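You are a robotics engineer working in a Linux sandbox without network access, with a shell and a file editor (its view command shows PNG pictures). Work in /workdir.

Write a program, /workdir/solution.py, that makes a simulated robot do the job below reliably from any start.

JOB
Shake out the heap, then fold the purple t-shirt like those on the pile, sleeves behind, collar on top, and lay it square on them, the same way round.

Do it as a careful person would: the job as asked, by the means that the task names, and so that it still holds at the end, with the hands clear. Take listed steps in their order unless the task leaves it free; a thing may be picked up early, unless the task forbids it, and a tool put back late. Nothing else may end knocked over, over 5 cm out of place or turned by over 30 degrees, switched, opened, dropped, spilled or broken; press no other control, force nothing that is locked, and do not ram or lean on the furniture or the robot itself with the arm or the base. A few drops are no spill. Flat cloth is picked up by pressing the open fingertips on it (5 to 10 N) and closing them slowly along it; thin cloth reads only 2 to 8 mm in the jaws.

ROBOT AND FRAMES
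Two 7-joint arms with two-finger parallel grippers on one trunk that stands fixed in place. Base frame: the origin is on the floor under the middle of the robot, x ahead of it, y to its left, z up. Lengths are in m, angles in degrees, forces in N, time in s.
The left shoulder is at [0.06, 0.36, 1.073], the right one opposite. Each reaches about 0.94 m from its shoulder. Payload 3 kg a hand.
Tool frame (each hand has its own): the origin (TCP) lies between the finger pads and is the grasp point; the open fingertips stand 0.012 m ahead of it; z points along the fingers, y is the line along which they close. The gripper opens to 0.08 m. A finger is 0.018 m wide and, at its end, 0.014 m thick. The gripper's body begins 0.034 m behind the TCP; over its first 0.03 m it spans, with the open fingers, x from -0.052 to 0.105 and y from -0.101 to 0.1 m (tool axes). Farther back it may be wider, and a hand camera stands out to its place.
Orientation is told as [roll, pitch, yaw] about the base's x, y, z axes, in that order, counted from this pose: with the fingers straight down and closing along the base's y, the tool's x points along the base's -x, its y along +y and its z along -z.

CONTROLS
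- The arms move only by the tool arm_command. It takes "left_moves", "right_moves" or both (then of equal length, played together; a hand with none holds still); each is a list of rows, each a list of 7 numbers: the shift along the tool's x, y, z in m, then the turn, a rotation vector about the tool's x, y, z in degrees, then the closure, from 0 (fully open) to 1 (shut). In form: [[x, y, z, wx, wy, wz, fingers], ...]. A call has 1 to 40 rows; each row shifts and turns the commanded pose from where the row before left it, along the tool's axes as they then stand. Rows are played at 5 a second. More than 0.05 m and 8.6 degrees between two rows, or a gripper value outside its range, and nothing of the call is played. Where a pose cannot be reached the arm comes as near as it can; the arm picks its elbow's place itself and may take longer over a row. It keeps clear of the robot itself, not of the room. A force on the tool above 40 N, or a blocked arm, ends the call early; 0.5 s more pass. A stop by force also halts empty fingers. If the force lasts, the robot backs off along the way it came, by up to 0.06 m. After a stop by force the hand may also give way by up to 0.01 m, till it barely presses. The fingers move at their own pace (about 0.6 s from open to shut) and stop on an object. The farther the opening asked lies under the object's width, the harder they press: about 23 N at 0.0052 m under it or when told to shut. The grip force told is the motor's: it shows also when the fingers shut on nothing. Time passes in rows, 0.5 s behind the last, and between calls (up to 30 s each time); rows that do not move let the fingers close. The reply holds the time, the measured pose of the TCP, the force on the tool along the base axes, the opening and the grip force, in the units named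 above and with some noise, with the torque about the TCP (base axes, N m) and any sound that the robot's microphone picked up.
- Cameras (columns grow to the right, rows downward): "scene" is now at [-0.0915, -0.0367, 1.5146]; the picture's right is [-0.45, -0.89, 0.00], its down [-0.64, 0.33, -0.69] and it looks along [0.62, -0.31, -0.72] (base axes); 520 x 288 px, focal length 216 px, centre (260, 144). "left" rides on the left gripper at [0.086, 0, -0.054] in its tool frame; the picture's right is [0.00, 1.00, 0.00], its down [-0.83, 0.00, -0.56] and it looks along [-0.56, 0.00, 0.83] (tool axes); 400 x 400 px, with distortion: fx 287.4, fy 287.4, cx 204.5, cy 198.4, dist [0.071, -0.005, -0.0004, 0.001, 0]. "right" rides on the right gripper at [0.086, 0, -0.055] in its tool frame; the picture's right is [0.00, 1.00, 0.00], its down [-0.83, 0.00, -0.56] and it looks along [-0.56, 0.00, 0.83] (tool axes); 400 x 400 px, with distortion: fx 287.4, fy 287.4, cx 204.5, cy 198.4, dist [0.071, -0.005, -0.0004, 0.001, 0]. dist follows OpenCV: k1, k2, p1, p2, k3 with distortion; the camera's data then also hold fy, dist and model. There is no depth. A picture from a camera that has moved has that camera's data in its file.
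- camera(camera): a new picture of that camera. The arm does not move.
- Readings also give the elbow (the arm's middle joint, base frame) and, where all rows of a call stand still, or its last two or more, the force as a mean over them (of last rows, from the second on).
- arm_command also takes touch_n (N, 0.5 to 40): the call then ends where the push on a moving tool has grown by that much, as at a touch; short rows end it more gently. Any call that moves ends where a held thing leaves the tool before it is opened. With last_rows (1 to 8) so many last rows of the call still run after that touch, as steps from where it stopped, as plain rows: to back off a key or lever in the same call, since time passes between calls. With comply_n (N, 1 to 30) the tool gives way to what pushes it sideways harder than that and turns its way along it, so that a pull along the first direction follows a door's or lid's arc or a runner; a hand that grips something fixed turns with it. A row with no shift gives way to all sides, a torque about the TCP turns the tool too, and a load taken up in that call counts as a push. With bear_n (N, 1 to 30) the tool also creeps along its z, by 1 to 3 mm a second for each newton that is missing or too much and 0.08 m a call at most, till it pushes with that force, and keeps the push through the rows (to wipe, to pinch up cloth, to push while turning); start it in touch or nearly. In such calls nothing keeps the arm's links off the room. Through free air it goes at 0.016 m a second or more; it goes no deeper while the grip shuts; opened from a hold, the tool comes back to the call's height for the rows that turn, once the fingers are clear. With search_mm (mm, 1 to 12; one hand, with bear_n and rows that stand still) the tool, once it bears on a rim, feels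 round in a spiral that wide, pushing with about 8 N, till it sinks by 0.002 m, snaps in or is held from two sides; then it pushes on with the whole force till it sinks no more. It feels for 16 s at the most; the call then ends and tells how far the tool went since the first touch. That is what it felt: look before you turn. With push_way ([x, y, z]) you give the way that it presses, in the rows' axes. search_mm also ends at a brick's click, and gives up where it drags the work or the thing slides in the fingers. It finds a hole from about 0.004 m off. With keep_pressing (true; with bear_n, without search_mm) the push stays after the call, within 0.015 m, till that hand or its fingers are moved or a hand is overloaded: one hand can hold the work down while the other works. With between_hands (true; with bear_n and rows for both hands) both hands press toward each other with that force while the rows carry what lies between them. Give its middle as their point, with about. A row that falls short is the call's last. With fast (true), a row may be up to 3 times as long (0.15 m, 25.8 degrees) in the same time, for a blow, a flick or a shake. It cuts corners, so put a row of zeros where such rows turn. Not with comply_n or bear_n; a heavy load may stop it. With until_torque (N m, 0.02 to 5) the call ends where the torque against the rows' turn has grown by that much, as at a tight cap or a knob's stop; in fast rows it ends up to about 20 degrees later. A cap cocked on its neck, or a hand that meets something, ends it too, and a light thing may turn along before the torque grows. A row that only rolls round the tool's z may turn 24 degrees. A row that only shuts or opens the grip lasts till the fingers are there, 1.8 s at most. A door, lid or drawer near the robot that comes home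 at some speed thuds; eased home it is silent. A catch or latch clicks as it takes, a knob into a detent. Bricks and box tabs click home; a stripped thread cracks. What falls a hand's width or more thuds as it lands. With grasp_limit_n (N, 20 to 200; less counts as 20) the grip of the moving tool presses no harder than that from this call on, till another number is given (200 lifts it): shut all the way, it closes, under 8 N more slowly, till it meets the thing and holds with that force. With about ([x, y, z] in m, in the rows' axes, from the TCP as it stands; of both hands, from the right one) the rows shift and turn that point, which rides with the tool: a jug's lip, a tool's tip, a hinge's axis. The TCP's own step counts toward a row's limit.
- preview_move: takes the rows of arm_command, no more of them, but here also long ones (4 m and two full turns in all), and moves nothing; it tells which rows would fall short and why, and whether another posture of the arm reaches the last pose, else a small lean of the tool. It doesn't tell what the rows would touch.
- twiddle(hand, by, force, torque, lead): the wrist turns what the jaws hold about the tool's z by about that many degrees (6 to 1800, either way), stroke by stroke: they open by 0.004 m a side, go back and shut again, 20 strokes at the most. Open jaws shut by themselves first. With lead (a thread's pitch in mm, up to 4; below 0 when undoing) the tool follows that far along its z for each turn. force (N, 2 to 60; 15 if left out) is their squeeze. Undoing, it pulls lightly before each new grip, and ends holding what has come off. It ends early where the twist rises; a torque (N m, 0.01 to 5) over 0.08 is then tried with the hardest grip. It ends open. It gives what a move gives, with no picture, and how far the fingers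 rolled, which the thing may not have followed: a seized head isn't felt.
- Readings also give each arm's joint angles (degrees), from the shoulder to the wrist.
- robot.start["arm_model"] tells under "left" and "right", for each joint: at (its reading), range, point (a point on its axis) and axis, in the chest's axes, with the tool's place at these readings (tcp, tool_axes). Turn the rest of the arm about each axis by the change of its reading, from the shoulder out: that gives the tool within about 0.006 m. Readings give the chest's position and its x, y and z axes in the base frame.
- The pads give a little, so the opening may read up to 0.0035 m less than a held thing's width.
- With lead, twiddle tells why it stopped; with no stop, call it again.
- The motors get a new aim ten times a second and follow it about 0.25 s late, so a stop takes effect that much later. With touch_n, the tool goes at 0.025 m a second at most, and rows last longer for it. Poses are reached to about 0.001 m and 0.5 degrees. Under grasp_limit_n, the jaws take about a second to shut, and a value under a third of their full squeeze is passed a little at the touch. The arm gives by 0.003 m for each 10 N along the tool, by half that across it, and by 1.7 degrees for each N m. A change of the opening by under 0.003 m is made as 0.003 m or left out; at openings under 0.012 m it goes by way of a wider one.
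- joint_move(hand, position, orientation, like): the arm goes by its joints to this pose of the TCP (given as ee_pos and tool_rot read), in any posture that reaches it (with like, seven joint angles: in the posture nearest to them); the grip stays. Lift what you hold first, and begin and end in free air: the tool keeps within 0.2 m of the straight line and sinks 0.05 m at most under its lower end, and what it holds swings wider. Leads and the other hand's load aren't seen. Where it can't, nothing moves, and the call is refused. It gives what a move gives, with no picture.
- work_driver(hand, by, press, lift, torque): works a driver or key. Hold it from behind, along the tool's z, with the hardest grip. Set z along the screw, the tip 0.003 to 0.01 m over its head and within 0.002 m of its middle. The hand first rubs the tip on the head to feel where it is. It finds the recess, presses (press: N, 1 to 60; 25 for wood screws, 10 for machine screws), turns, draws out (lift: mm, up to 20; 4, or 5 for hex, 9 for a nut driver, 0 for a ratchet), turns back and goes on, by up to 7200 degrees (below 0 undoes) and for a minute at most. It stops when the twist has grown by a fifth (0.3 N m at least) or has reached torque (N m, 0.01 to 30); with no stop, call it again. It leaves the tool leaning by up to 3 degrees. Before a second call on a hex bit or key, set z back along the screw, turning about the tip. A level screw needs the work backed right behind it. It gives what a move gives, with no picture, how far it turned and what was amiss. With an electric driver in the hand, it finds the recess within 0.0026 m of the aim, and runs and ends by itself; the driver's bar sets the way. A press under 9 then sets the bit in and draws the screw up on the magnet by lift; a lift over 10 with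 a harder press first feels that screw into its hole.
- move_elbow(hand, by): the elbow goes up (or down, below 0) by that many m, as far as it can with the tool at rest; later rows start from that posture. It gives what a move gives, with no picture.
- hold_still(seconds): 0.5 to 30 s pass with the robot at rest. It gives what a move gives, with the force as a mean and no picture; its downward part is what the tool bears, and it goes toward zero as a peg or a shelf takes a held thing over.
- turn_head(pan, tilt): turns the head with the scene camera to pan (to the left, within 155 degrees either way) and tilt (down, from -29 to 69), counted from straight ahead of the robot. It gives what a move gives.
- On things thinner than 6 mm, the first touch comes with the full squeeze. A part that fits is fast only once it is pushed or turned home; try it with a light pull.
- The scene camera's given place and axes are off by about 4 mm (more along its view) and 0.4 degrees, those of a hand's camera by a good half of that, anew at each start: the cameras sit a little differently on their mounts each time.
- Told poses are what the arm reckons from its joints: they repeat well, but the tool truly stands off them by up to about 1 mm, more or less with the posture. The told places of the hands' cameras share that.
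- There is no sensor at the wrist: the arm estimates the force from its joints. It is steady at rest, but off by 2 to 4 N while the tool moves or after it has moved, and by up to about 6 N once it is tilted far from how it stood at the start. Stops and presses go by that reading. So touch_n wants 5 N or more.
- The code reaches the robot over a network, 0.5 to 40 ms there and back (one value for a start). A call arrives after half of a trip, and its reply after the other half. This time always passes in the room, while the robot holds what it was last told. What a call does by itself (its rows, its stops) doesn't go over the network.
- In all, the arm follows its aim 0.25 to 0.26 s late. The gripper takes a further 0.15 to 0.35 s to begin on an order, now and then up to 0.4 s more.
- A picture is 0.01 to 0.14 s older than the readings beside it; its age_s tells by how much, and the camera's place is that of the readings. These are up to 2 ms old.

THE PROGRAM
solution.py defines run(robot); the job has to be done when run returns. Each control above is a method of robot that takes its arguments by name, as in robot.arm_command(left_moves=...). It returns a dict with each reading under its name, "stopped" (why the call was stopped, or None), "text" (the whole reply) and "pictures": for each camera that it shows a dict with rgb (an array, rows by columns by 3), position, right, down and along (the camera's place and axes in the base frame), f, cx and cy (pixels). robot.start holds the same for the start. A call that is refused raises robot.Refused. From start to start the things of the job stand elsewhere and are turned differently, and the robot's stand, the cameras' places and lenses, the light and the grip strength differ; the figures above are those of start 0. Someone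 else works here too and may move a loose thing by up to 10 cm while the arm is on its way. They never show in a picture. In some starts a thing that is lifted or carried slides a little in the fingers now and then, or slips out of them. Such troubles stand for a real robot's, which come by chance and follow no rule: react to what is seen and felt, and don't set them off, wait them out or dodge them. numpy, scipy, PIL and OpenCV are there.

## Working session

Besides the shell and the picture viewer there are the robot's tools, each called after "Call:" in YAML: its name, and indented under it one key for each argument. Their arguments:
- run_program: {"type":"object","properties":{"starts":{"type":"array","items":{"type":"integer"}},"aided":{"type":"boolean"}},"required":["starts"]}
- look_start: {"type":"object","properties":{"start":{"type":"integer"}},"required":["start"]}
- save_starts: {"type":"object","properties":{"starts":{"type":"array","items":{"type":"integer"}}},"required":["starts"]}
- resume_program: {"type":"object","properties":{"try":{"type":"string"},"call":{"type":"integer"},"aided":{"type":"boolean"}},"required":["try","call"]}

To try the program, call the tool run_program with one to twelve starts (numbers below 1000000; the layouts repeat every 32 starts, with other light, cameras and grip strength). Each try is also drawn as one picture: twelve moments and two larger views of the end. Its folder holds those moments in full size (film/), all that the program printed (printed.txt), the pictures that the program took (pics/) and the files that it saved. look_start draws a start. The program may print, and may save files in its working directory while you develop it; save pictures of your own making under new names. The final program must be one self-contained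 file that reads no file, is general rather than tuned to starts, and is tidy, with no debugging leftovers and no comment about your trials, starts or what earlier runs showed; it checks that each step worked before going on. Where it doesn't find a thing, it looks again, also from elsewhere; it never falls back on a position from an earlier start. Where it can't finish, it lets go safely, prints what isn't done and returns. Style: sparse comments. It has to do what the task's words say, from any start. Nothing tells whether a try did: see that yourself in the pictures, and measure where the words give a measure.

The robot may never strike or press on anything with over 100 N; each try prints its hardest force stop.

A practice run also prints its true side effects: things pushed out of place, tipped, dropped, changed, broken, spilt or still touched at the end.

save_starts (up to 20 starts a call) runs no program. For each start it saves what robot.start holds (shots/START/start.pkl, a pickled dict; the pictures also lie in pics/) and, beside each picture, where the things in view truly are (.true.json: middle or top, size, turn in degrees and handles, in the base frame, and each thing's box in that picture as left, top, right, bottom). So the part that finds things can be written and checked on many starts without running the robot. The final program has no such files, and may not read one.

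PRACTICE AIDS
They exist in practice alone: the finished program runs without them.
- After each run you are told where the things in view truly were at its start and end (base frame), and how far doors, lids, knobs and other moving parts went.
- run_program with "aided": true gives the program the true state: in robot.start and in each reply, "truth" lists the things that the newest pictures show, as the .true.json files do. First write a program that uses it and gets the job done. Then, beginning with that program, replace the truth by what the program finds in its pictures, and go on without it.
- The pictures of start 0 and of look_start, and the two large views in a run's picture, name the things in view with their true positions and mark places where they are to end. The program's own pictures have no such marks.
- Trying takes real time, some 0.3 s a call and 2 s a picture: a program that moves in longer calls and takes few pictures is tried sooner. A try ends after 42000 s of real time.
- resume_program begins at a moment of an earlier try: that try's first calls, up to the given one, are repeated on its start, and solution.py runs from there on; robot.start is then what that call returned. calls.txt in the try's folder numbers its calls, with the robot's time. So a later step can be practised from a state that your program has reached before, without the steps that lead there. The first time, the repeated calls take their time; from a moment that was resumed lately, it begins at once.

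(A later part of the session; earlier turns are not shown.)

```bash
cd /workdir && sed -n 330,760p solution.py
```

```text
    step = np.hypot(*np.gradient(tone, axis=(0, 1))).max(-1)
    plain = ndimage.binary_erosion(sheet.seen & (step < 0.036), iterations=8)
    labels, count = ndimage.label(plain)
    ahead = sheet.place(np.moveaxis(np.indices(plain.shape), 0, -1))
    inner = labels[plain & (ahead[..., 0] > 0.52) & (ahead[..., 1] < 0.1) & ~purple(sheet.rgb)]
    if len(inner) < 1000:
        return None
    top = labels == np.argmax(np.bincount(inner))
    border = top & ~ndimage.binary_erosion(top) & ndimage.binary_erosion(sheet.seen, iterations=14)
    normals = np.stack(np.gradient(ndimage.gaussian_filter(top.astype(np.float32), 3)), -1)[border]
    rim = sheet.points(border)[:, :2]
    best = None
    for heading in np.arange(-15, 15.1, 0.25):
        votes, corner = [], np.zeros(2)
        for outward in (way(heading + 180), way(heading + 90)):
            facing = normals @ outward > 0.9 * np.linalg.norm(normals, axis=1)
            counts, edges = np.histogram(rim[facing] @ outward, np.arange(-1, 1, CELL))
            counts = ndimage.gaussian_filter1d(counts.astype(float), 1.0)
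            votes.append(counts.max())
            corner += outward * (edges[np.argmax(counts)] + 11 * CELL)
        if best is None or sum(votes) > sum(best[0]):
            best = votes, corner, heading
    return Frame(*best[1:]) if min(best[0]) > 10 else None


def pile_mask(sheet, topped):
    """The yellow shirt on the pile, and the purple one once the pile is topped with it."""
    r, g, b = np.moveaxis(np.log(cv2.GaussianBlur(sheet.rgb, (0, 0), 1.0).astype(np.float32) + 8), -1, 0)
    yellow = g - b
    wood = np.percentile(yellow[sheet.seen & ~purple(sheet.rgb)], 35)
    mask = sheet.seen & (yellow > wood + 0.36) & (r - g < 0.5 * yellow) & (r > g - 0.1) & (g > np.median(g[sheet.seen]) - 0.4)
    if topped:
        mask = ndimage.binary_closing(mask | sheet.seen & purple(sheet.rgb), iterations=3)
    return largest(ndimage.binary_opening(ndimage.binary_fill_holes(mask), iterations=3))


def find_pile(pic, z, heading, topped=False):
    sheet = from_above(pic, z)
    mask = pile_mask(sheet, topped)
    if mask.sum() * CELL ** 2 < 0.04:
        return None
    pile, size = fit_box(sheet.outline(mask), heading)
    return pile if abs(size - PILE).max() < (0.08 if topped else 0.03) else None


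# The flat shirt, as (across from its middle line, up from its hem).
HEM, CUFF, NECK = np.array([0.233, 0.0]), np.array([0.345, 0.522]), np.array([0.074, 0.672])
HALF = np.array([HEM, (0.233, 0.395), (0.275, 0.378), CUFF, (0.088, 0.654), NECK, (0.04, 0.652)])
PATTERN = np.vstack([HALF, HALF[::-1] * [-1, 1]])
RIM = np.vstack([np.linspace(p, q, int(np.linalg.norm(q - p) / 0.02), endpoint=False)
                 for p, q in zip(PATTERN, np.roll(PATTERN, -1, 0))])
FOLD = 0.13
STRIP, PACKET = np.array([0.278, 0.67]), np.array([0.28, 0.358])
COLLAR, COLLAR_TIPS = 0.193, 0.013
INSET = 0.016
STATIONS = np.arange(0.1, 0.61, 0.05)
READY, DIAGONAL, CUFFS = ("hem", "shoulder"), ("hem", "far cuff"), ("cuff", "cuff")
# The hanging shirt by what the left and the right hand hold: their span, then its depth every 5 cm across, in cm.
OUTLINES = [
    (READY, 61, 16, 43, 43, 43, 43, 43, 42, 42, 44, 50, 53, 53, 44),
    (DIAGONAL, 79, 10, 16, 21, 42, 42, 41, 40, 38, 35, 32, 24, 17, 7),
    (DIAGONAL, 75, 10, 16, 22, 43, 43, 43, 42, 41, 39, 38, 33, 29, 20),
    (DIAGONAL, 72, 12, 38, 38, 37, 37, 37, 36, 35, 33, 29, 26, 19, 11),
    (CUFFS, 68, 7, 17, 50, 51, 51, 51, 51, 51, 51, 51, 50, 17, 7),
    (("side", "far cuff"), 68, 16, 23, 28, 48, 49, 48, 47, 45, 43, 40, 33, 27, 13),
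    (("hem", "cuff"), 56, 43, 44, 45, 46, 47, 50, 51, 59, 60, 58, 42, 4, 0),
    (("hem", "neck"), 69, 16, 32, 36, 39, 38, 35, 33, 31, 29, 26, 27, 28, 27),
    (("hem", "far shoulder"), 74, 10, 18, 24, 31, 33, 34, 35, 34, 32, 29, 27, 24, 19),
    (("hem", "hem"), 42, 0, 0, 53, 55, 61, 61, 60, 61, 61, 55, 53, 0, 0),
    (("twist", "twist"), 74, 12, 18, 23, 27, 30, 30, 29, 24, 19, 15, 11, 9, 6),
]
# For a hold: the hand that moves on to a hanging corner, how far to the right that is sought, and the hold this gives.
NEXT_CORNER = {
    CUFFS: ("left", -0.8, DIAGONAL),
    ("hem", "cuff"): ("right", 0.0, DIAGONAL),
    ("far cuff", "hem"): ("right", 0.2, CUFFS),
    ("far cuff", "side"): ("right", 0.2, CUFFS),
    ("side", "far cuff"): ("left", -0.2, CUFFS),
}
# From other holds the right hand begins anew, best at a cuff, which is sought so far to the right.
FREE_CUFF = {("hem", "neck"): 0.6, ("hem", "far shoulder"): 0.4, ("hem", "hem"): 1.0,
             ("far shoulder", "hem"): -0.4, ("shoulder", "hem"): -0.3}


def upright(pic, a, b):
    """The picture on the upright plane through a and b; columns run from a toward b."""
    along = unit(at(b - a, 0))
    return Sheet(pic, (a + b) / 2 - 0.55 * along, -UP, along, (0.9, 1.1))


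def cloth(sheet):
    mask = largest(ndimage.binary_opening(purple(sheet.rgb) & sheet.seen, iterations=2))
    if mask.sum() * CELL ** 2 < 0.003:
        raise Trouble("the shirt is not in view")
    return mask


def inside(sheet, inset):
    """The shirt's points that lie at least inset within its outline."""
    points = sheet.points(ndimage.distance_transform_edt(ndimage.binary_fill_holes(cloth(sheet))) * CELL > inset)
    if len(points) * CELL ** 2 < 0.01:
        raise Trouble("the shirt lies crumpled")
    return points


def far_edge(inner):
    return np.array([inner[abs(inner[:, 1] - v) < 0.02, 0].max(initial=0) + INSET for v in STATIONS])


def find_print(sheet, heading):
    """The frame at the foot of the print, whose second axis runs toward the hem."""
    mask, green = cloth(sheet), sheet.rgb[..., 1]
    points = sheet.points(ndimage.binary_fill_holes(mask) & ~mask & (green > 1.3 * np.median(green[mask])))
    if len(points) * CELL ** 2 < 0.001:
        raise Trouble("the shirt's front does not show")
    box, size = fit_box(points[np.linalg.norm(points - np.median(points, 0), axis=1) < 0.12], heading)
    return Frame(box.place([0, size[1] / 2]), box.heading)


def neat(outline):
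    """Whether this outline, in axes across and along the pile, has the pile's edges and a straight collar in its middle."""
    beyond = overhang(outline, PACKET)
    edges = np.array([np.percentile([-1, *beyond[beyond.argmax(1) == side, side]], 70) for side in range(4)])
    jut = (beyond.max(0) - np.maximum(edges, 0)).max()
    edges[1] += COLLAR_TIPS
    across = outline[:, 0] - (edges[2] - edges[0]) / 2
    tips = [np.argmin(outline[:, 1] + (abs(across - u) > 0.05)) for u in (-NECK[0], NECK[0])]
    slant = bearing(outline[tips[1]] - outline[tips[0]])
    return max(*abs(edges), *abs(edges[:2] + edges[2:]), abs(across[tips].mean())) < 0.022 and jut < 0.015 and abs(slant) < 7.5


def best_corner(sheet, merit):
    """The point of the shirt's outline, and the way inward there, that merit(points, inward, sharpness) likes best."""
    mask = ndimage.binary_fill_holes(cloth(sheet))
    points = sheet.outline(mask)[:, :2]
    points = points[sheet.sample(ndimage.binary_erosion(sheet.seen, iterations=6), points) > 0.5]
    if not len(points):
        raise Trouble("no edge of the shirt is in view")
    soft = cv2.GaussianBlur(mask.astype(np.float32), (0, 0), 0.016 / CELL)
    inward = np.stack([sheet.sample(g, points) for g in np.gradient(soft)], -1) @ sheet.axes[:, :2]
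    inward /= np.linalg.norm(inward, axis=1, keepdims=True) + 1e-9
    best = np.argmax(merit(points, inward, 2 - 4 * sheet.sample(soft, points)))
    return points[best], inward[best]


class Hang:
    """The outline of a shirt that hangs taut between the hands, as (right of their middle, below them)."""

    def __init__(self, mask, span):
        self.points, self.span = np.argwhere(ndimage.binary_fill_holes(mask))[:, ::-1] * CELL - [0.55, 0], span

    def corner(self, sideways=0.0):
        low = self.points[self.points[:, 1] > 0.45 * self.points[:, 1].max()]
        return low[np.argmax(low @ [sideways, 1])]

    def hold(self, expected=None):
        """What the left and the right hand have hold of, if the outline tells."""
        outline = [self.span, *(self.points[abs(self.points[:, 0] - x) < 0.012, 1].max(initial=0) for x in np.linspace(-0.3, 0.3, 13))]
        misfit, hold = min((np.minimum(abs(np.r_[span, depths[::turn]] / 100 - outline), 0.12).mean() - 0.008 * (hold[::turn] == expected),
                            hold[::turn]) for hold, span, *depths in OUTLINES for turn in (1, -1))
        return hold if misfit < 0.064 else None


def fit_pattern(sheet, mask, guess, rim):
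    """The frame near guess that puts these pattern points on the outline, and each one's distance outside it."""
    outside = (ndimage.distance_transform_edt(~mask) - ndimage.distance_transform_edt(mask)) * CELL

    def frame(v):
        return Frame(guess.origin + v[:2], guess.heading + 100 * v[2])

    def misses(v):
        return sheet.sample(outside, frame(v).place(rim))

    fits = [optimize.least_squares(misses, [x, y, 0], bounds=(-0.14, 0.14), loss="cauchy", f_scale=0.005, max_nfev=30)
            for x in (-0.02, 0.02) for y in (-0.03, 0.02, 0.07)]
    best = min(fits, key=lambda fit: fit.cost)
    return frame(best.x), best.fun


def pushed(middle, heading, side, length, bend):
    """The pile after a push toward side (counted from its heading) along an arc of bend degrees a metre."""
    turn = length * bend
    return middle + length * np.sinc(turn / 360) * way(heading + side + turn / 2), heading + turn


def push_point(middle, heading, side, bend, gap):
    """Where the fingers stand for that push: the tighter the arc, the farther from the middle of the edge."""
    depth, width = (np.where(side % 180 == turn, *PILE) for turn in (0, 90))
    aside = np.clip(bend / 2500, 0.065 - width / 2, width / 2 - 0.065)
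    return middle - (depth / 2 + 0.016 + gap) * way(heading + side) + aside * way(heading + side - 90)


def pile_miss(middle, heading, goal):
    """How far the pile's ends are from goal's; the collar's end counts most."""
    collar, fold = (np.linalg.norm((middle + u * way(heading)).T - goal.place([u, 0]), axis=-1) for u in (0.19, -0.19))
    return 0.75 * collar + 0.25 * fold


def plan_pushes(pile, goal, table, fence):
    """Up to three pushes (side, length, bend) toward goal that stay in reach, on the table and right of fence."""
    def pushes(plans):
        return [(90 * np.round(side) % 360, length * (length > 0.006), bend * np.where(np.round(side) % 2, *BEND))
                for side, length, bend in plans]

    def cost(plans):
        middle, heading, total = pile.origin[:, None], pile.heading, 0
        for side, length, bend in pushes(plans):
            for share in (0, 0.5, 1):
                pose = pushed(middle, heading, side, share * length, bend)
                fingers = push_point(*pose, side, bend, 0.035 * (share == 0)).T
                depth, across = table.local(pose[0].T).T
                left = across - [0.14, 0.18] @ abs(way(pose[1] - table.heading))
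                reach = np.linalg.norm(fingers - SHOULDER["right"][:2], axis=1)
                beyond = [reach - 0.8, 0.335 - reach, fence + 0.06 - table.local(fingers)[:, 1]]
                beyond += [0.085 - depth, depth - 0.37, fence - left] if share else []
                total += (length > 0) * (0.0007 + 3 * np.maximum(beyond, 0).sum(0))
            middle, heading = pose
            total += length * (0.01 + (bend / 2500) ** 2)
        return total + pile_miss(middle, heading, goal)

    random = np.random.default_rng(0)
    plans = random.uniform([[0], [0], [-1]], [[4], [0.6], [1]], (3, 3, 6000)) ** [[1], [2], [1]]
    for scatter in np.geomspace(0.3, 0.01, 40):
        best = plans[..., np.argsort(cost(plans))[:200]]
        change = random.normal(0, [[0.25], [0.2 * scatter], [2 * scatter]], (3, 3, 3000))
        plans = np.dstack([best, np.clip(best.repeat(15, -1) + change, [[-9], [0], [-1]], [[9], [0.4], [1]])])
    return [tuple(map(float, push)) for push in pushes(best[..., 0]) if push[1]]


class Bench(Arms):
    """The arms at the table: looking at it, and taking hold of cloth."""

    def __init__(self, robot):
        super().__init__(robot)
        self.top = self.table = self.hem_line = self.pile = self.home = self.sheet = None
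        self.fetched = self.topped = self.stacked = False
        self.ledge = dict.fromkeys((0, 90, 180, 270), 0.0)

    def spot(self, depth, across, height):
        return at(self.table.place([depth, across]), self.top + height)

    def lack(self, p, R):
        """How much room the hand's body lacks to the table, the pile and the bedpost beside the table's corner."""
        points = p + PALM @ R.T
        (depth, across), height = self.table.local(points).T, points[:, 2] - self.top
        post = np.linalg.norm([depth - 0.047, across + 0.06, np.maximum(height - 0.046, 0)], axis=0) - 0.032
        height -= self.over_pile(points, 0.02) * (0.034 + 0.015 * self.topped)
        return max(0.007 - post.min(), 0.012 - np.maximum(height, -depth).min(), 0)

    def over_pile(self, points, margin):
        return (abs(self.pile.local(points)) < PILE / 2 + margin).all(-1)

    def pose(self, hand, p, heading, tilt=0.0):
        R = lean(hand, p, aim(heading, tilt))
        p = at(p, max(p[2], self.top + 0.018 + 0.036 * abs(R[2, 1])))
        while self.lack(p, R) > 0:
            p = p + UP * 0.003
        return p, R

    def rest(self, hand):
        return self.spot(0.02, 0.3 - 0.38 * SIDE[hand], 0.3), aim(-50 * SIDE[hand]), 0.0

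    def pair(self, depth, across, height, span, tilt=25):
        return {h: self.pose(h, self.spot(depth, across - SIDE[h] * span / 2, height), self.table.heading - 60 * SIDE[h], tilt)
                for h in HANDS}

    def view(self, *hands, height=0.004):
        """The table as these hands' cameras show it, each place taken from the nearest that sees it."""
        sheets = [from_above(self.look(h), self.top + height) for h in hands]
        sheet = self.sheet = sheets[0]
        places = sheet.place(np.moveaxis(np.indices(sheet.seen.shape), 0, -1))
        far = [np.linalg.norm(places - self.pos(h), axis=-1) + 9 * ~s.seen for h, s in zip(hands, sheets)]
        sheet.rgb = np.choose(np.argmin(far, 0)[..., None], [s.rgb for s in sheets])
        sheet.seen = (np.min(far, 0) < 9) & (self.table.local(places)[..., 0] < 0.57)
        return sheet

    def unjam(self):
        """Brings an arm that has run into the end of a joint's range to rest."""
        for hand in HANDS:
            if abs(np.transpose(self.robot.start["arm_model"][hand]["range"]) - self.state[hand + "_joint angles"]).min() < 3:
                with contextlib.suppress(Trouble):
                    if self.holds(OTHER[hand]):
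                        self.release(hand)
                    self.path({hand: (self.pos(hand) + UP * 0.1,)})
                if self.pos(hand)[2] > self.top + 0.12:
                    self.repose(hand, *self.rest(hand)[:2])

    def overview(self, left=0.14, right=0.58, height=0.004, swing=0):
        apart = {h: (self.pos(h) + [0, 0.09 * SIDE[h], 0.06],) for h in HANDS if self.span() < 0.33}
        poses = {h: (self.spot(0.1, across, 0.45), aim(self.table.heading, -8), 0.0) for h, across in zip(HANDS, (left, right))}
        try:
            self.path(apart, poses)
        except Trouble:
            self.unjam()
            self.path(poses)
        self.unwind("left")
        self.unwind("right", swing)
        return self.view(*HANDS, height=height)

    def search(self, hand, find, poses, name):
        for pose in poses:
            if np.linalg.norm(self.pos(hand) - pose[0]) > 0.01:
                self.move(**{hand: (*pose, 0.0)})
                self.unwind(hand)
            pic = self.look(hand)
            found = find(pic)
            if found:
                return found, pic
        raise Trouble(f"the {name} is not in view")

    def survey(self):
        """Finds the table's corner, its height by touch, and the pile."""
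        lefts = [([x, y, 1.2], aim(0, -15)) for x, y in ((0.45, 0.04), (0.5, 0.14), (0.42, -0.04))]
        rights = [([x, y, z], aim(0, -15)) for x, y, z in ((0.58, -0.64, 1.2), (0.62, -0.8, 1.3), (0.62, -0.5, 1.3))]
        self.move(left=lefts[0], right=rights[0])
        self.table, pic = self.search("left", lambda pic: find_table(pic, 0.745), lefts, "table")
        self.move(left=(at(self.table.place([0.08, 0.1]), 0.79), aim(0)))
        self.path(dict(left=(self.pos("left") - UP * 0.06,), speed=0.012, ease=0), touch_n=5)
        self.top = self.pos("left")[2] - TIP - 0.0007 + 0.0003 * self.force("left")[2]
        self.move(left=(self.pos("left") + UP * 0.12,))
        self.table = find_table(pic, self.top) or self.table
        self.hem_line = max(0.035, self.table.local([0.7, 0.12])[1])
        self.pile = self.home = self.search("right", lambda pic: find_pile(pic, self.top + 0.036, 0), rights, "pile")[0]
        self.note(self.robot.turn_head(pan=-12, tilt=28))

    def stance(self, hand, p, heading, freedom=30, tilt=0):
        """The rotation for a pinch at p: closing across heading as nearly as reach allows, both fingertips level."""
        def cost(option):
            flip, turn, slant = option
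            R = aim(heading + flip + turn, slant)
            return (2000 * (max(stretch(hand, p, R) - REACH, 0) + self.lack(p, R)) + abs(turn) / 3 + abs(slant - tilt) / 4
                    + flip / 12 + 3 * max(abs(wrist_turn(hand, p, heading + flip + turn)) - 138, 0))

        flip, turn, slant = min(((f, t, s) for f in (0, 180) for t in range(-freedom, freedom + 1, 15)
                                 for s in range(-36, 19, 6)), key=cost)
        return aim(heading + flip + turn, slant)

    def pinch(self, goals, opening=0.055, thickness=0.004):
        """Presses the open fingertips down and closes them along the cloth; goals gives each hand its stance."""
        closure = 1 - opening / 0.08
        turned = {h: self.stance(h, at(point, self.top + TIP + max(thickness - 0.01, 0)), *rest) for h, (point, *rest) in goals.items()}
        low = {h: at(goals[h][0], self.top + thickness + 0.009 * abs(R[2, 0])) - TIP * R[:, 2] for h, R in turned.items()}
        span = np.linalg.norm(low["left"] - low["right"]) if len(low) == 2 else 1
        if span < 0.215:
            raise Trouble("the cloth is too narrow for both hands")
        self.path({h: (low[h] + [0, 0.09 * SIDE[h], 0.16], R, closure) for h, R in turned.items() if span < 0.33},
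                  {h: (low[h] + UP * 0.066, R, closure) for h, R in turned.items()} | {"speed": 0.2 if span < 0.33 else 0.4},
                  {h: (low[h] + UP * 0.002,) for h in goals} | {"speed": 0.12})
        self.gather(goals, closure, thickness, 6)
        empty = [h for h in goals if not self.holds(h)]
        if empty:
            middle = self.sheet.points(cloth(self.sheet)).mean(0)
            again = {h: low[h] + 0.012 * unit(at(middle - low[h], 0)) for h in empty}
            self.path({h: (low[h] + UP * 0.015,) for h in empty}, {h: (again[h] + UP * 0.02, None, closure) for h in empty},
                      {"rows": 3}, {h: (again[h],) for h in empty} | {"speed": 0.05})
            self.gather(empty, closure, thickness + 0.012, 9)
        self.check(*goals)

    def gather(self, hands, closure, thickness, force):
        try:
            self.grip(hands, [*[closure] * round(1 + 250 * thickness), *np.arange(closure, 0.85, 0.09), 1, 1, 1], bear_n=force)
        except Trouble:
            self.path({h: (self.pos(h) + UP * 0.003,) for h in hands})
        if min(self.state[h + "_grip_force"] for h in hands) < 5:
            self.path({h: (self.pos(h) + UP * 0.008,) for h in hands} | {"rows": 4, "ease": 0})

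    def holds(self, hand):
        return 0.001 <= self.width(hand) < 0.03 and self.closure[hand] == 1

    def check(self, *hands):
        for hand in hands:
            if not self.holds(hand):
                raise Trouble(f"the {hand} hand holds nothing")

    def release(self, *hands, rise=0.08):
        self.path({h: (self.pos(h) + UP * 0.002, None, 0.5) for h in hands},
                  {h: (self.pos(h) + UP * 0.01,) for h in hands} | {"rows": 3, "ease": 0},
                  {h: (self.pos(h) + UP * (rise if self.pos(h)[2] < self.top + 0.3 else 0.01),) for h in hands} | {"speed": 0.2})

    def hoist(self, hand, depth, across):
        """The legs that lift the shirt clear of the table with one hand."""
        top = self.spot(depth, across, 0.85)
        return [{h: (at(self.pos(h), max(self.pos(h)[2], self.top + 0.13)),) for h in HANDS} | {"ease": 0.2},
                {hand: self.pose(hand, top, azimuth(hand, top), 40), OTHER[hand]: self.rest(OTHER[hand])}]

    def set_down(self, hand):
        low = self.spot(0.22, 0.3, 0.13)
        self.path(*self.hoist(hand, 0.17, 0.24), {hand: self.pose(hand, low, azimuth(hand, low), 10), "speed": 0.25})
        self.release(hand)


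class PileWork(Bench):
    """The pile lies out of the left hand's reach, so it is slid to where it is needed and back."""

    def above(self, place):
        """Poses from which the right hand's camera looks down on a place, the nearest first."""
        heading, distance = azimuth("right", place), np.linalg.norm(place - SHOULDER["right"][:2])
        for height in (0.38, 0.5, 0.62):
            back = max(0.15 * height, distance - 0.85 + 0.45 * height)
            yield at(place - back * way(heading), self.top + height), aim(heading, bearing([height, back + 0.07]) - 34)

    def see_pile(self, near):
        level = self.top + 0.036 + 0.012 * self.topped
        self.pile = self.search("right", lambda pic: find_pile(pic, level, near.heading, self.topped), self.above(near.origin), "pile")[0]

    def push(self, side, length, bend):
        """Pushes the pile along an arc with the open fingers and sees where it went."""
        course = [pushed(self.pile.origin, self.pile.heading, side, run, bend)
                  for run in np.linspace(0, length, int(length * (1 + abs(bend) / 500) / 0.022) + 2)]
        flip = any(abs(wrist_turn("right", push_point(*pose, side, bend, 0), pose[1] + side)) > 148 for pose in course)
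        tilt = 14 if self.topped else 7 if flip or side == 0 else 0
        low, rise = 0.0045, 0.001

        def leg(pose, gap, height, **pace):
            tips = at(push_point(*pose, side, bend, gap + self.ledge[side]), self.top + height)
            R = lean("right", tips + UP * TIP, aim(pose[1] + side + 180 * flip, -tilt if flip else tilt), REACH + 0.008)
            return {"right": (tips - TIP * R[:, 2] + UP * 0.054 * abs(R[2, 1]), R, 0.0)} | pace

        # The pads rise as they push, so that their friction does not jam the pile on the table.
        legs = [leg(course[0], 0.035, 0.11), leg(course[0], 0.035, 0.048, speed=0.15), leg(course[0], 0.035, low, speed=0.045, ease=0)]
        for i in range(0, len(course) - 1, 6):
            stroke = course[i:i + 7]
            legs += [leg(pose, 0, low + rise * j, speed=0.07, ease=0) for j, pose in enumerate(stroke)]
            legs += [leg(stroke[-1], 0.015, low + rise * len(stroke)), leg(stroke[-1], 0.015, low, rows=2)]
        try:
            self.path(*legs[:-1], leg(course[-1], 0.03, 0.02), leg(course[-1], 0.035, 0.13))
        except Trouble:
            back = self.pos("right") - at(0.015 * way(course[len(course) // 2][1] + side), 0)
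            self.path({"right": (back,)}, {"right": (back + UP * 0.12,)})
            return self.see_pile(Frame(*course[len(course) // 2]))
        middle, heading = course[-1]
```

```bash
cd /workdir && sed -n 760,1243p solution.py
```

```text
        middle, heading = course[-1]
        self.see_pile(Frame(middle, heading))
        if abs(self.pile.heading - heading) < 4:
            self.ledge[side] += np.clip((self.pile.origin - middle) @ way(heading + side), -0.008, 0.03)

    def drag(self, goal):
        """Draws the pile's middle toward goal with the fingertips pressed on its top."""
        step = at(goal - self.pile.origin, 0)
        p = at(self.pile.origin + 0.05 * way(self.table.heading + 90), self.top + 0.04 + TIP)
        R = self.stance("right", p, azimuth("right", p))
        self.path({"right": (p + UP * 0.06, R, 0.0)}, {"right": (p + UP * 0.01,), "speed": 0.1})
        self.path({"right": (p - UP * 0.01,), "speed": 0.012, "ease": 0}, touch_n=5)
        with contextlib.suppress(Trouble):
            self.path({"rows": 3}, {"right": (self.pos("right") + step,), "speed": 0.06}, bear_n=14)
        self.move(right=(self.pos("right") + UP * 0.06,))
        self.see_pile(Frame(goal, self.pile.heading))

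    def slide_pile(self, goal, near, fence=0.0):
        """Pushes the pile to goal; a long last push ends short, to be finished after a look."""
        for _ in range(9):
            miss = pile_miss(self.pile.origin, self.pile.heading, goal)
            plan = plan_pushes(self.pile, goal, self.table, fence) if miss > near else []
            if not plan:
                break
            side, length, bend = plan[0]
            self.push(side, length - 0.03 * (len(plan) == 1 and length > 0.08), bend)
        return pile_miss(self.pile.origin, self.pile.heading, goal)

    def park_pile(self):
        """Makes room for the length of the shirt."""
        for _ in range(3):
            corners = self.pile.place(PILE / 2 * [[1, -1], [-1, -1]])
            lack = self.hem_line + 0.755 - self.table.local(corners)[:, 1].min()
            if lack < 0.02:
                return
            turn = np.clip(min(self.table.heading, 0) - self.pile.heading, -100 * lack, 100 * lack)
            length = lack - 0.002 * abs(turn)
            self.push(270, length, turn / length)

    def fetch_pile(self, goal, fence):
        """Draws the pile near, turns it by pushing its near end, and pushes it the rest of the way."""
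        left = self.pile
        self.see_pile(left)
        if np.linalg.norm(self.pile.origin - left.origin) > 0.035:
            self.home = Frame(self.home.origin + self.pile.origin - left.origin, self.home.heading)
        self.fetched = True
        for _ in range(9):
            turn = goal.heading - self.pile.heading
            staging = self.table.place([0.125, self.table.local(goal.origin)[1] + 0.05 + 0.003 * max(turn, 0)])
            if np.linalg.norm(self.pile.origin - staging) > 0.07:
                self.drag(staging)
            elif turn > 12:
                self.push(0, turn / BEND[1], BEND[1])
            elif self.slide_pile(goal, 0.007, fence) < 0.015:
                return
            else:
                self.drag(staging)
        raise Trouble("the pile would not come within reach of both hands")

    def square_pile(self):
        """Pushes the yellow shirt back where it has slid off the one below."""
        for _ in range(4):
            sheet = self.view("right", height=0.018)
            below = teal(sheet.rgb) & sheet.seen
            below &= largest(ndimage.binary_dilation(below | pile_mask(sheet, False), iterations=2))
            out = overhang(self.pile.local(sheet.points(ndimage.binary_opening(below, iterations=2))), PILE).max(0, initial=0)
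            if out.max() < 0.025:
                return
            self.push((180, 90, 0, 270)[np.argmax(out)], out.max(), 0)

    def return_pile(self):
        """Pushes the pile home; from beyond its place it has to be drawn."""
        self.see_pile(self.pile)
        if not self.topped:
            self.square_pile()
        if self.home.local(self.pile.origin).max() > 0.03 and not self.topped:
            self.drag(self.home.place([-0.01, -0.01]))
        if self.slide_pile(self.home, 0.014) > 0.035:
            raise Trouble("the pile is not back in its place")
        self.fetched = False


class Opening(PileWork):
    """From the heap to a hold by one hem corner and the shoulder above it."""

    def pick_up(self, hand):
        """Takes the heap by its top, or a shirt that lies flatter by a corner."""
        sheet = self.overview()
        mask = ndimage.binary_fill_holes(cloth(sheet))
        middle = sheet.place(np.unravel_index(np.argmax(ndimage.distance_transform_edt(mask)), mask.shape))[:2]
        aside = {OTHER[hand]: self.rest(OTHER[hand])}
        if mask.sum() * CELL ** 2 < 0.08 and not self.over_pile(middle, 0.07):
            self.path(aside | {hand: self.pose(hand, at(middle, self.top + 0.16), 0) + (0.0,)},
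                      {hand: self.pose(hand, at(middle, self.top + 0.042), 0), "speed": 0.2})
            self.grip([hand], [0.4, 1, 1, 1, 1, 1])
            if self.holds(hand):
                return
            sheet = self.overview()

        def merit(p, inward, sharp):
            depth, across = self.table.local(p).T
            handy = (np.linalg.norm(p - SHOULDER[hand][:2], axis=1) < 0.78) & (depth > 0.02) & (across > 0.1)
            return np.linalg.norm(p - middle, axis=1) + 0.04 * sharp + 2 * handy - self.over_pile(p, 0.06)

        tip, inward = best_corner(sheet, merit)
        raised = self.over_pile(tip, 0.06)
        self.path(aside)
        self.pinch({hand: (tip + (0.07 if raised else 0.03) * inward, bearing(inward))}, 0.07, 0.06 if raised else 0.008)

    def shake(self):
        """Lifts the shirt in the right hand, shakes it and tells how far it hangs down."""
        legs = self.hoist("right", 0.15, 0.27)
        top = legs[-1]["right"][0]
        self.path(*legs, *[dict(right=(top - UP * dip,), speed=0.6, ease=0) for dip in (0.11, 0, 0.11, 0)], dict(rows=2))
        self.check("right")
        sheet = upright(self.look("scene"), top + [0, 0.1, 0], top - [0, 0.1, 0])
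        length = min(top[2] - sheet.points(cloth(sheet))[:, 2].min(), 0.83)
        return length

    def take_tail(self, hand, length):
        """Trails the lowest end of the hanging shirt on the table and pinches that."""
        toward = self.table.heading - 90
        start = self.table.place([0.15, 0.11 if hand == "left" else 0.16])
        end = start + min(length, 0.4) * way(toward)
        watch = {hand: (at(start + 0.05 * way(toward), self.top + 0.27), aim(toward if hand == "left" else 0, -8), 0.0)}
        trail = dict(right=self.pose("right", at(end, self.top + max(length - 0.19, 0.15)), azimuth("right", end), 20), speed=0.25)
        self.path(dict(right=self.pose("right", at(start, self.top + length + 0.05), azimuth("right", start), 30), speed=0.3),
                  watch | trail)
        if hand == "right":
            self.path(dict(right=(at(end, self.top + 0.2), aim(0))), dict(right=(at(end, self.top + 0.21), None, 0.0), rows=4), watch)
        self.unwind(hand, slack=60)
        tip, inward = best_corner(self.view(hand), lambda p, inward, sharp: 0.04 * sharp - p @ way(toward))
        self.pinch({hand: (tip + 0.02 * inward, toward + np.clip(wrap(bearing(inward) - toward), -45, 45), 45)})

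    def spread(self, span, widest):
        """Holds the shirt up, shakes it and draws it taut."""
        low = min(self.pos(h)[2] for h in HANDS)
        jolts = [self.pair(0.1, 0.32, height, span) | {"speed": 0.6, "ease": 0} for height in (0.64, 0.74)]
        self.path({h: (self.pos(h) + UP * 0.12,) for h in HANDS if self.pos(h)[2] < low + 0.05} | {"speed": 0.22, "ease": 0.4},
                  self.pair(0.1, 0.32, 0.74, span), *jolts, {"rows": 2})
        self.raise_elbows()
        while True:
            self.check(*HANDS)
            mask = cloth(upright(self.look("scene"), self.pos("left"), self.pos("right")))
            sag = np.argmax(mask[:, 265:285].any(1)) * CELL
            pull = (self.force("left") - self.force("right"))[:2] @ self.table.axes[1] / 2
            if sag < 0.014 or pull > 3.0 or span > widest - 0.005:
                return Hang(mask, span)
            span = min(span + np.clip(0.7 * sag, 0.015, 0.04), widest)
            self.path(self.pair(0.1, 0.32, 0.74, span) | {"speed": 0.15, "rows": 3})

    def watch(self, hand, goal, alone=False):
        """Lets go with this hand, or with both if it is to work alone, and looks at a place with its camera."""
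        self.release(*(HANDS if alone else [hand]), rise=0.04)
        heading = np.clip(azimuth(hand, goal), -35, 35)
        aside = {OTHER[hand]: self.rest(OTHER[hand])} if alone else {}
        self.path(aside | {hand: self.pose(hand, at(goal - 0.05 * way(heading), self.top + 0.3), heading, -12) + (0.0,)})
        self.unwind(hand, slack=60)
        return self.view(hand)

    def take_corner(self, hang, hand, sideways, alone=False):
        """Trails the shirt onto the table and moves one hand over to a corner that hangs free."""
        span, (along, depth) = hang.span, hang.corner(sideways)
        expected = unit([1, -sideways]) @ self.table.axes
        across = np.clip(0.3 - 0.08 * SIDE[hand] - along, max(span / 2 - 0.08, 0.2), span / 2 + 0.1)
        self.path(self.pair(-0.03, max(across, 0.28), hang.corner()[1] + 0.1, span),
                  self.pair(-0.03, max(across, 0.28), max(depth - 0.03, 0.17), span) | {"speed": 0.25},
                  self.pair(0.33, across, max(depth - 0.2, 0.15), span, 10) | {"speed": 0.25})
        goal = self.table.place([max(0.06, 0.43 - depth), across + along])
        tip, inward = best_corner(self.watch(hand, goal, alone), lambda p, inward, sharp:
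                                  0.1 * sharp + 0.06 * inward @ expected - np.linalg.norm(p - goal, axis=1) / 2 - 0.4 * p[:, 0])
        point = tip + 0.02 * inward
        point += self.table.axes[0] * max(0.015 - self.table.local(point)[0], 0)
        self.pinch({hand: (point, np.clip(bearing(inward), -45, 45), 45)})
        if alone:
            return self.hang_by_tails()
        span = np.hypot(depth, along - SIDE[hand] * span / 2) - 0.025
        return self.spread(span - 0.01, min(span + 0.08, 0.8))

    def take_shoulder(self, hang):
        """Lays the shirt toward the robot, so that its far layer is on top, and takes the shoulder of that layer."""
        span, depth, across = hang.span, hang.corner()[1], hang.span / 2 - 0.04
        self.path(self.pair(0.33, across, depth + 0.05, span) | {"speed": 0.3},
                  self.pair(0.0, across, 0.17, span, 0) | {"speed": 0.22})
        sheet = self.watch("right", self.table.place([0.28, 0.42]))
        cuff = best_corner(sheet, lambda p, inward, sharp: self.table.local(p) @ [1, 0.15] + 0.02 * sharp)
        shoulder = best_corner(sheet, lambda p, inward, sharp:
                               0.1 * self.table.local(p)[:, 1] - abs(np.linalg.norm(p - cuff[0], axis=1) - 0.22))
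        found = np.linalg.norm(shoulder[0] - cuff[0]) > 0.17 and shoulder[0][1] < cuff[0][1]
        tip, inward = shoulder if found else cuff
        self.pinch({"right": (tip + 0.02 * inward, 115, 15)}, opening=0.05)
        return self.spread(0.58, 0.67) if found else self.spread(0.5, 0.8)

    def hang_by_tails(self):
        """Shakes the shirt and takes its lowest end until it hangs at full length; the left hand takes the last one."""
        length = self.shake()
        for _ in range(3):
            if length > 0.62:
                break
            self.take_tail("right", length)
            length = self.shake()
        self.take_tail("left", length)
        return self.spread(min(self.span() + 0.04, 0.75), 0.8)

    def open_out(self):
        if not self.holds("right"):
            self.park_pile()
            self.pick_up("right")
        hang, expected, seen = self.hang_by_tails(), None, []
        while (hold := hang.hold(expected)) != READY:
            if self.state["time"] > PATIENCE:
                raise Trouble("the shirt did not open out")
            seen, expected = [*seen, hold], None
            if hold not in (DIAGONAL, *NEXT_CORNER) or seen.count(hold) > 2:
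                hang, seen = self.take_corner(hang, "right", FREE_CUFF.get(hold, 0.0), alone=True), []
            elif hold == DIAGONAL:
                hang = self.take_shoulder(hang)
            else:
                hand, sideways, expected = NEXT_CORNER[hold]
                hang = self.take_corner(hang, hand, sideways)


class Flattening(Opening):
    """From the hold by hem and shoulder to a strip as wide as the pile."""

    def lay_out(self, hem):
        """Draws the shirt over the table's front edge until it lies flat; the left hand holds it hem from its middle."""
        depth = next(d for d in np.arange(0.37, 0.2, -0.005)
                     if np.linalg.norm(self.table.place([d, self.hem_line]) - SHOULDER["left"][:2]) < 0.845)
        shirt = Frame(self.table.place([depth - FOLD, self.hem_line + 0.005]), self.table.heading + 5)
        held = {"left": (hem, 0.015), "right": (FOLD, 0.01 + np.sqrt(self.span() ** 2 - (hem - FOLD) ** 2))}

        def leg(back, height, farthest, **pace):
            return {h: self.pose(h, at(shirt.place([min(u - back, farthest), v]), self.top + height), shirt.heading - 75 * SIDE[h])
                    for h, (u, v) in held.items()} | pace

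        self.path(leg(0, 0.58, -0.28, speed=0.3), leg(0, 0.24, -0.28, speed=0.3),
                  leg(0.07, 0.14, FOLD + 0.015, speed=0.2, ease=0.3), leg(0, 0.025, FOLD, speed=0.15))
        self.check(*HANDS)
        self.release(*HANDS)
        return Frame(shirt.place([0.02, 0]), shirt.heading)

    def inspect(self, guess):
        """Looks at the laid shirt: its frame, its inner points in that, whether the print shows, and how far it is off flat."""
        sheet = self.overview()
        shirt, misses = fit_pattern(sheet, ndimage.binary_fill_holes(cloth(sheet)), guess, RIM[(RIM[:, 0] < 0.1) & (RIM[:, 0] > -0.28)])
        inner = shirt.local(inside(sheet, INSET))
        printed = (abs(shirt.local(sheet.points(sheet.seen & ~purple(sheet.rgb))) - [-0.02, 0.43]) < [0.1, 0.11]).all(1).sum()
        return shirt, inner, printed > 60, np.percentile(abs(misses), 85)

    def turn_over(self, shirt, inner):
        """Lifts the shirt by the near fold line and lays it on its other face, which folds that side in."""
        line = inner[abs(inner @ [1, 0.02] + 0.113) < 0.002]
        if len(line) == 0 or np.ptp(line[:, 1]) < 0.5:
            raise Trouble("the shirt lies crumpled")
        hem, shoulder = line[np.argmin(line[:, 1])], line[np.argmax(line[:, 1])]
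        self.pinch({"left": (shirt.place(hem + [0, 0.003]), shirt.heading - 90, 0),
                    "right": (shirt.place(shoulder - [0, 0.004]), shirt.heading + 90, 0, -6)}, opening=0.045)
        if self.width("left") < 0.0026:
            # With only one layer held, the hem would fall open.
            self.release("left", rise=0.03)
            self.pinch({"left": (shirt.place(hem + [0, 0.018]), shirt.heading - 90, 0)})
        self.spread(self.span() - 0.005, 0.66)
        return self.lay_out(0.115)

    def fold_side(self, shirt, inner):
        """Draws the shirt nearer by its near side and folds that in, with its sleeve."""
        # The strip narrows toward the hem, so that the hem stays hidden under the chest.
        slope, offset = np.polyfit(STATIONS, far_edge(inner) - 0.236 - 0.05 * STATIONS, 1)
        crease = Frame(shirt.place([offset, 0]), shirt.heading + bearing([1, slope]))
        inner = inner[(self.table.local(shirt.place(inner)) > [0.03, 0.02]).all(1) & (inner[:, 0] > -0.31)]
        corners = {h: shirt.place(inner[np.argmin((inner - corner) @ unit(inward) + 0.3 * np.linalg.norm(inner - corner, axis=1))])
                   for h, corner, inward in (("left", HEM * [-1, 1], [1, 1]), ("right", CUFF * [-1, 1], [1, -0.2]))}
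        held = {h: crease.local(corners[h]) for h in HANDS}
        tilts = {"left": -24, "right": 0}
        self.pinch({h: (corners[h], crease.heading - 80 * SIDE[h], 0, tilts[h]) for h in HANDS}, opening=0.04)
        crease = Frame(self.table.place([0.04, self.hem_line + 0.04]), self.table.heading - 2)

        def leg(outward, upward, height, short=0.0, **pace):
            roll = Rot.from_rotvec([0, 15, 0], degrees=True).as_matrix()
            return {h: (at(crease.place([outward * u - short, v]), self.top + height + upward * abs(u)),
                        roll @ aim(crease.heading - 80 * SIDE[h], tilts[h])) for h, (u, v) in held.items()} | pace

        self.path({h: (self.pos(h) + UP * 0.02,) for h in HANDS} | {"speed": 0.1}, leg(1, 0, 0.035, -0.01, speed=0.12),
                  leg(0.6, 0.6, 0.02, speed=0.2, ease=0.2), leg(0, 0.88, 0.005, 0.01, speed=0.2, ease=0),
                  leg(-0.6, 0.5, 0.015, 0.025, speed=0.15, ease=0), leg(-1, 0, 0.03, 0.03, speed=0.12, ease=0.3))
        self.check(*HANDS)
        self.release(*HANDS)

    def make_strip(self):
        """Ends with the shirt face down, both sides and sleeves folded onto its back."""
        self.open_out()
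        shirt, inner, printed, error = self.inspect(self.lay_out(HEM[0] - 0.015))
        for _ in range(4):
            shirt, inner, printed, error = self.inspect(self.turn_over(shirt, inner))
            if not printed and error < 0.027 and abs(far_edge(inner) - 0.124 - 0.042 * STATIONS).max() < 0.022:
                return self.fold_side(shirt, inner)
            if error > 0.033:
                break
        raise Trouble("the shirt would not lie flat")


class Job(Flattening):
    """From the strip to a packet that is rolled over onto the pile."""

    def measure(self, sheet, expected, tolerance):
        """Checks the size of the folded shirt and gives the frame on its middle line."""
        box, size = fit_box(sheet.outline(cloth(sheet)), self.table.heading)
        if (abs(size - expected) > tolerance).any():
            raise Trouble("a fold came out the wrong size")
        points = box.local(inside(sheet, 0))
        left, right = (points[abs(points[:, 1] - v) < 0.012].mean(0) for v in (0.04 - size[1] / 2, size[1] / 2 - 0.065))
        return Frame(box.place((left + right) / 2), box.heading + bearing((right - left)[::-1]))

    def take_end(self, sheet, box, end, thickness, shift=0.0, opening=0.04, limit=1.0):
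        """Pinches the near and the far corner of the left end (-1) or the right one (1); gives their frame and places in it."""
        inner = box.local(inside(sheet, 0.0135))
        corners = np.array([inner[np.argmax(inner @ [-SIDE[h], end] - (inner[:, 1] > limit))] for h in HANDS]) + shift
        corners[:, 0] += max(0.111 - np.ptp(corners[:, 0]) / 2, 0) * np.array([-1, 1])
        self.pinch({h: (box.place(corner), box.heading + 6 - 64 * SIDE[h], 0, 15 - 3 * SIDE[h])
                    for h, corner in zip(HANDS, corners)}, opening, thickness)
        middle = [0, corners[:, 1].mean()]
        return Frame(box.place(middle), box.heading), corners - middle

    def lift(self):
        return {h: (self.pos(h) + UP * 0.03,) for h in HANDS} | {"speed": 0.1, "ease": 0.2}

    def abreast(self, frame, held, along, height, tilt=26, roll=0, **pace):
        """Both hands across the strip, the left one at its near edge; roll turns the fingers of both to the right."""
        poses = {h: self.pose(h, at(frame.place(place + [0, along]), self.top + height), frame.heading + 5 - 65 * SIDE[h],
                              tilt + roll * SIDE[h]) for h, place in zip(HANDS, held)}
        return {h: (p - TIP * at(R[:, 2], 0), R) for h, (p, R) in poses.items()} | {"speed": 0.16, "ease": 0.2} | pace

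    def glance(self, frame, back=0.1):
        """As the head's camera sees it: how far along frame the collar lies, and the two edges so far back from it."""
        sheet = from_above(self.look("scene"), self.top + 0.006)
        across, along = frame.local(sheet.points(cloth(sheet))).T
        collar = along[abs(across) < 0.11].max(initial=-1)
        band = across[abs(along - collar + back) < 0.03]
        return collar, np.percentile(band, [2, 98]) if len(band) else np.zeros(2)

    def fold_across(self):
        """Draws the strip to the left by its hem and lays the hem on the shoulders."""
        sheet = self.overview(0.14, self.hem_line + 0.55, 0.008, 35)
        strip = self.measure(sheet, STRIP, 0.04)
        before = self.glance(strip, 0.2)[1]
        hem, held = self.take_end(sheet, strip, -1, 0.006, [[-0.003, 0.008], [0.005, 0.004]], 0.045)
        # The fingers have only the side flaps, so the hem is taut with the hands a little farther apart.
        apart = np.array([[-0.01, 0], [0.01, 0]])
        self.path(self.lift(), self.abreast(hem, held + apart, -0.015, 0.14), self.abreast(hem, held + apart, -0.1, 0.335, 32, ease=0.5))
        self.check(*HANDS)
        collar, edges = self.glance(hem)
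        collar, drift = np.clip(collar, 0.32, 0.44), 0.6 * np.mean(edges - before) * (np.ptp(edges - before) < 0.035)
        self.path(*[self.abreast(hem, held * [1, mirror] + wide * apart + [drift, 0], collar - back, height, 24)
                    for back, height, mirror, wide in ((0.39, 0.275, 0, 1), (0.26, 0.18, -0.5, 1), (0.13, 0.095, -1, 1), (0.028, 0.04, -1, 0.4))])
        self.check(*HANDS)
        self.release(*HANDS)

    def double_back(self):
        """Begins to roll the packet over: draws it left by its fold and lays that on the collar."""
        sheet = self.overview(0.12, 0.5, 0.012, 35)
        fold, held = self.take_end(sheet, self.measure(sheet, [0.28, 0.33], 0.04), -1, 0.011)
        along = max(fold.local([self.table.place([0.16, -0.06]), [0.73, 0.19]])[:, 1])
        self.path(self.lift(), self.abreast(fold, held, -0.04, 0.11, 21, -5), self.abreast(fold, held, along, 0.195, 24, -6, ease=0.5))
        self.check(*HANDS)
        # The hands roll with the cloth and come down flatly, so that it lands without a pleat.
        self.path(*[self.abreast(fold, held * [1, mirror], along + run, height, 10, 12)
                    for run, height, mirror in ((0.06, 0.14, 0), (0.135, 0.09, -0.5), (0.187, 0.042, -1))])
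        self.check(*HANDS)
        self.release(*HANDS)

    def see_doubled(self):
        """The doubled packet, the frame in the middle of its right edge, and where in that the print ends."""
        sheet = self.overview(0.1, 0.48, 0.025, 35)
        foot = find_print(sheet, self.table.heading)
        middle = foot.local(self.measure(sheet, [0.28, 0.19], 0.05).origin)[0]
        across, along = foot.local(inside(sheet, 0)).T
        near, far = (np.sum(abs(across - middle - u) < 0.006) * CELL ** 2 / 0.012 for u in (-0.1, 0.1))
        if abs(near - far) > 0.034 and not self.fetched:
            raise Trouble("the packet has a pleat")
        return sheet, Frame(foot.place([middle, along.max()]), foot.heading), -along.max()

    def stack(self):
        """Brings the pile's collar up to the packet's and rolls the packet onto it."""
        edge = self.see_doubled()[1]
        for skew in range(11):
            berth = Frame(edge.place([-0.003, 0.008]), edge.heading - skew)
            if np.linalg.norm(berth.place([-0.125, 0.355]) - SHOULDER["left"][:2]) < 0.865:
                break
        goal = Frame(berth.place([0, COLLAR]), berth.heading + 90)
        self.move(left=self.rest("left"))
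        self.fetch_pile(goal, self.table.local(edge.origin)[1] - 0.012)
        sheet, edge, foot = self.see_doubled()
        start, held = self.take_end(sheet, edge, 1, 0.018, [[0.004, 0], [-0.013, 0]], 0.047, foot + 0.028)
        # The hands end where the cloth between them belongs once the collar lies on the pile's.
        length = 0.319 + edge.local(start.origin)[1] - foot
        berth = Frame(self.pile.place([COLLAR, 0.002]), self.pile.heading - 90)
        self.topped = True

        def leg(share, along, height, tilt, **pace):
            frame = Frame(start.origin + share * (berth.origin - start.origin), start.heading + share * (berth.heading - start.heading))
            return self.abreast(frame, held, along, height, tilt, **pace)

        self.path(self.lift(), leg(0, 0.03, 0.11, 20), leg(0.6, 0.19, 0.145, 26), leg(1, 0.3, 0.115, 22), leg(1, length, 0.075, 18, ease=0.6))
        self.check(*HANDS)
        self.release(*HANDS)
        self.stacked = True

    def judge(self):
        """Checks that the shirt lies square on the pile, front up."""
        self.path({h: (self.pos(h) + [0, 0.09 * SIDE[h], 0.06],) for h in HANDS}, {"left": self.rest("left")},
                  {"right": (*next(self.above(self.pile.origin)), 0.0)})
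        self.unwind("right")
        pile = Frame(self.pile.place([0.003, 0.002]), self.pile.heading - 90)
        sheet = self.view("right", height=0.03)
        below = ndimage.binary_opening(pile_mask(sheet, True) & ~ndimage.binary_dilation(purple(sheet.rgb)))
        slid = overhang(pile.local(sheet.points(below)), PACKET).max(0, initial=0)
        sheet = self.view("right", height=0.05)
        outline = pile.local(sheet.outline(cloth(sheet))) + slid[:2] - slid[2:]
        skew = find_print(sheet, self.pile.heading).heading - self.pile.heading
        if not neat(outline) or abs(skew) > 8:
            raise Trouble("the shirt does not lie neatly on the pile")

    def clear_table(self):
        """Leaves the shirt on the table or in the right hand alone, and a fetched pile back in its place."""
        self.stacked = False
        self.unjam()
        for hand in HANDS:
            if self.closure[hand] > 0.1 and not self.holds(hand):
                self.release(hand)
        if self.fetched:
            self.release("right")
            if not self.holds("left"):
                self.pick_up("left")
            self.path(*self.hoist("left", 0.15, -0.04))
            self.topped = False
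            self.return_pile()
        if self.holds("left"):
            (self.release if self.holds("right") else self.set_down)("left")

    def fold(self):
        self.clear_table()
        self.make_strip()
        self.fold_across()
        self.double_back()
        self.stack()
        self.judge()

    def tidy(self):
        """Puts the pile back and ends with the hands empty and clear."""
        if self.stacked:
            self.unjam()
        else:
            self.clear_table()
        if self.holds("right"):
            self.set_down("right")
        self.move(left=self.rest("left"))
        self.return_pile()
        self.move(right=(self.spot(0, 0.42, 0.35), aim(0), 0.0))

    def persist(self, step, tries, until=np.inf):
        """Begins a step anew after a trouble, and tells whether it was done."""
        for _ in range(tries):
            try:
                step()
                return True
            except (Trouble, self.robot.Refused) as trouble:
                print(f"{step.__name__}: {trouble}")
            if self.state["time"] > until:
                break
        return False


def run(robot):
    job = Job(robot)
    if not job.persist(job.survey, 2):
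        print("Not done: the table or the pile was not found, so the shirt is not folded.")
        return
    if not job.persist(job.fold, 15, PATIENCE):
        print("Not done: the shirt does not lie neatly folded on the pile.")
    if not job.persist(job.tidy, 3):
        print("Not done: the pile is not back in its place.")
        with contextlib.suppress(Trouble, robot.Refused):
            job.release(*HANDS)
```

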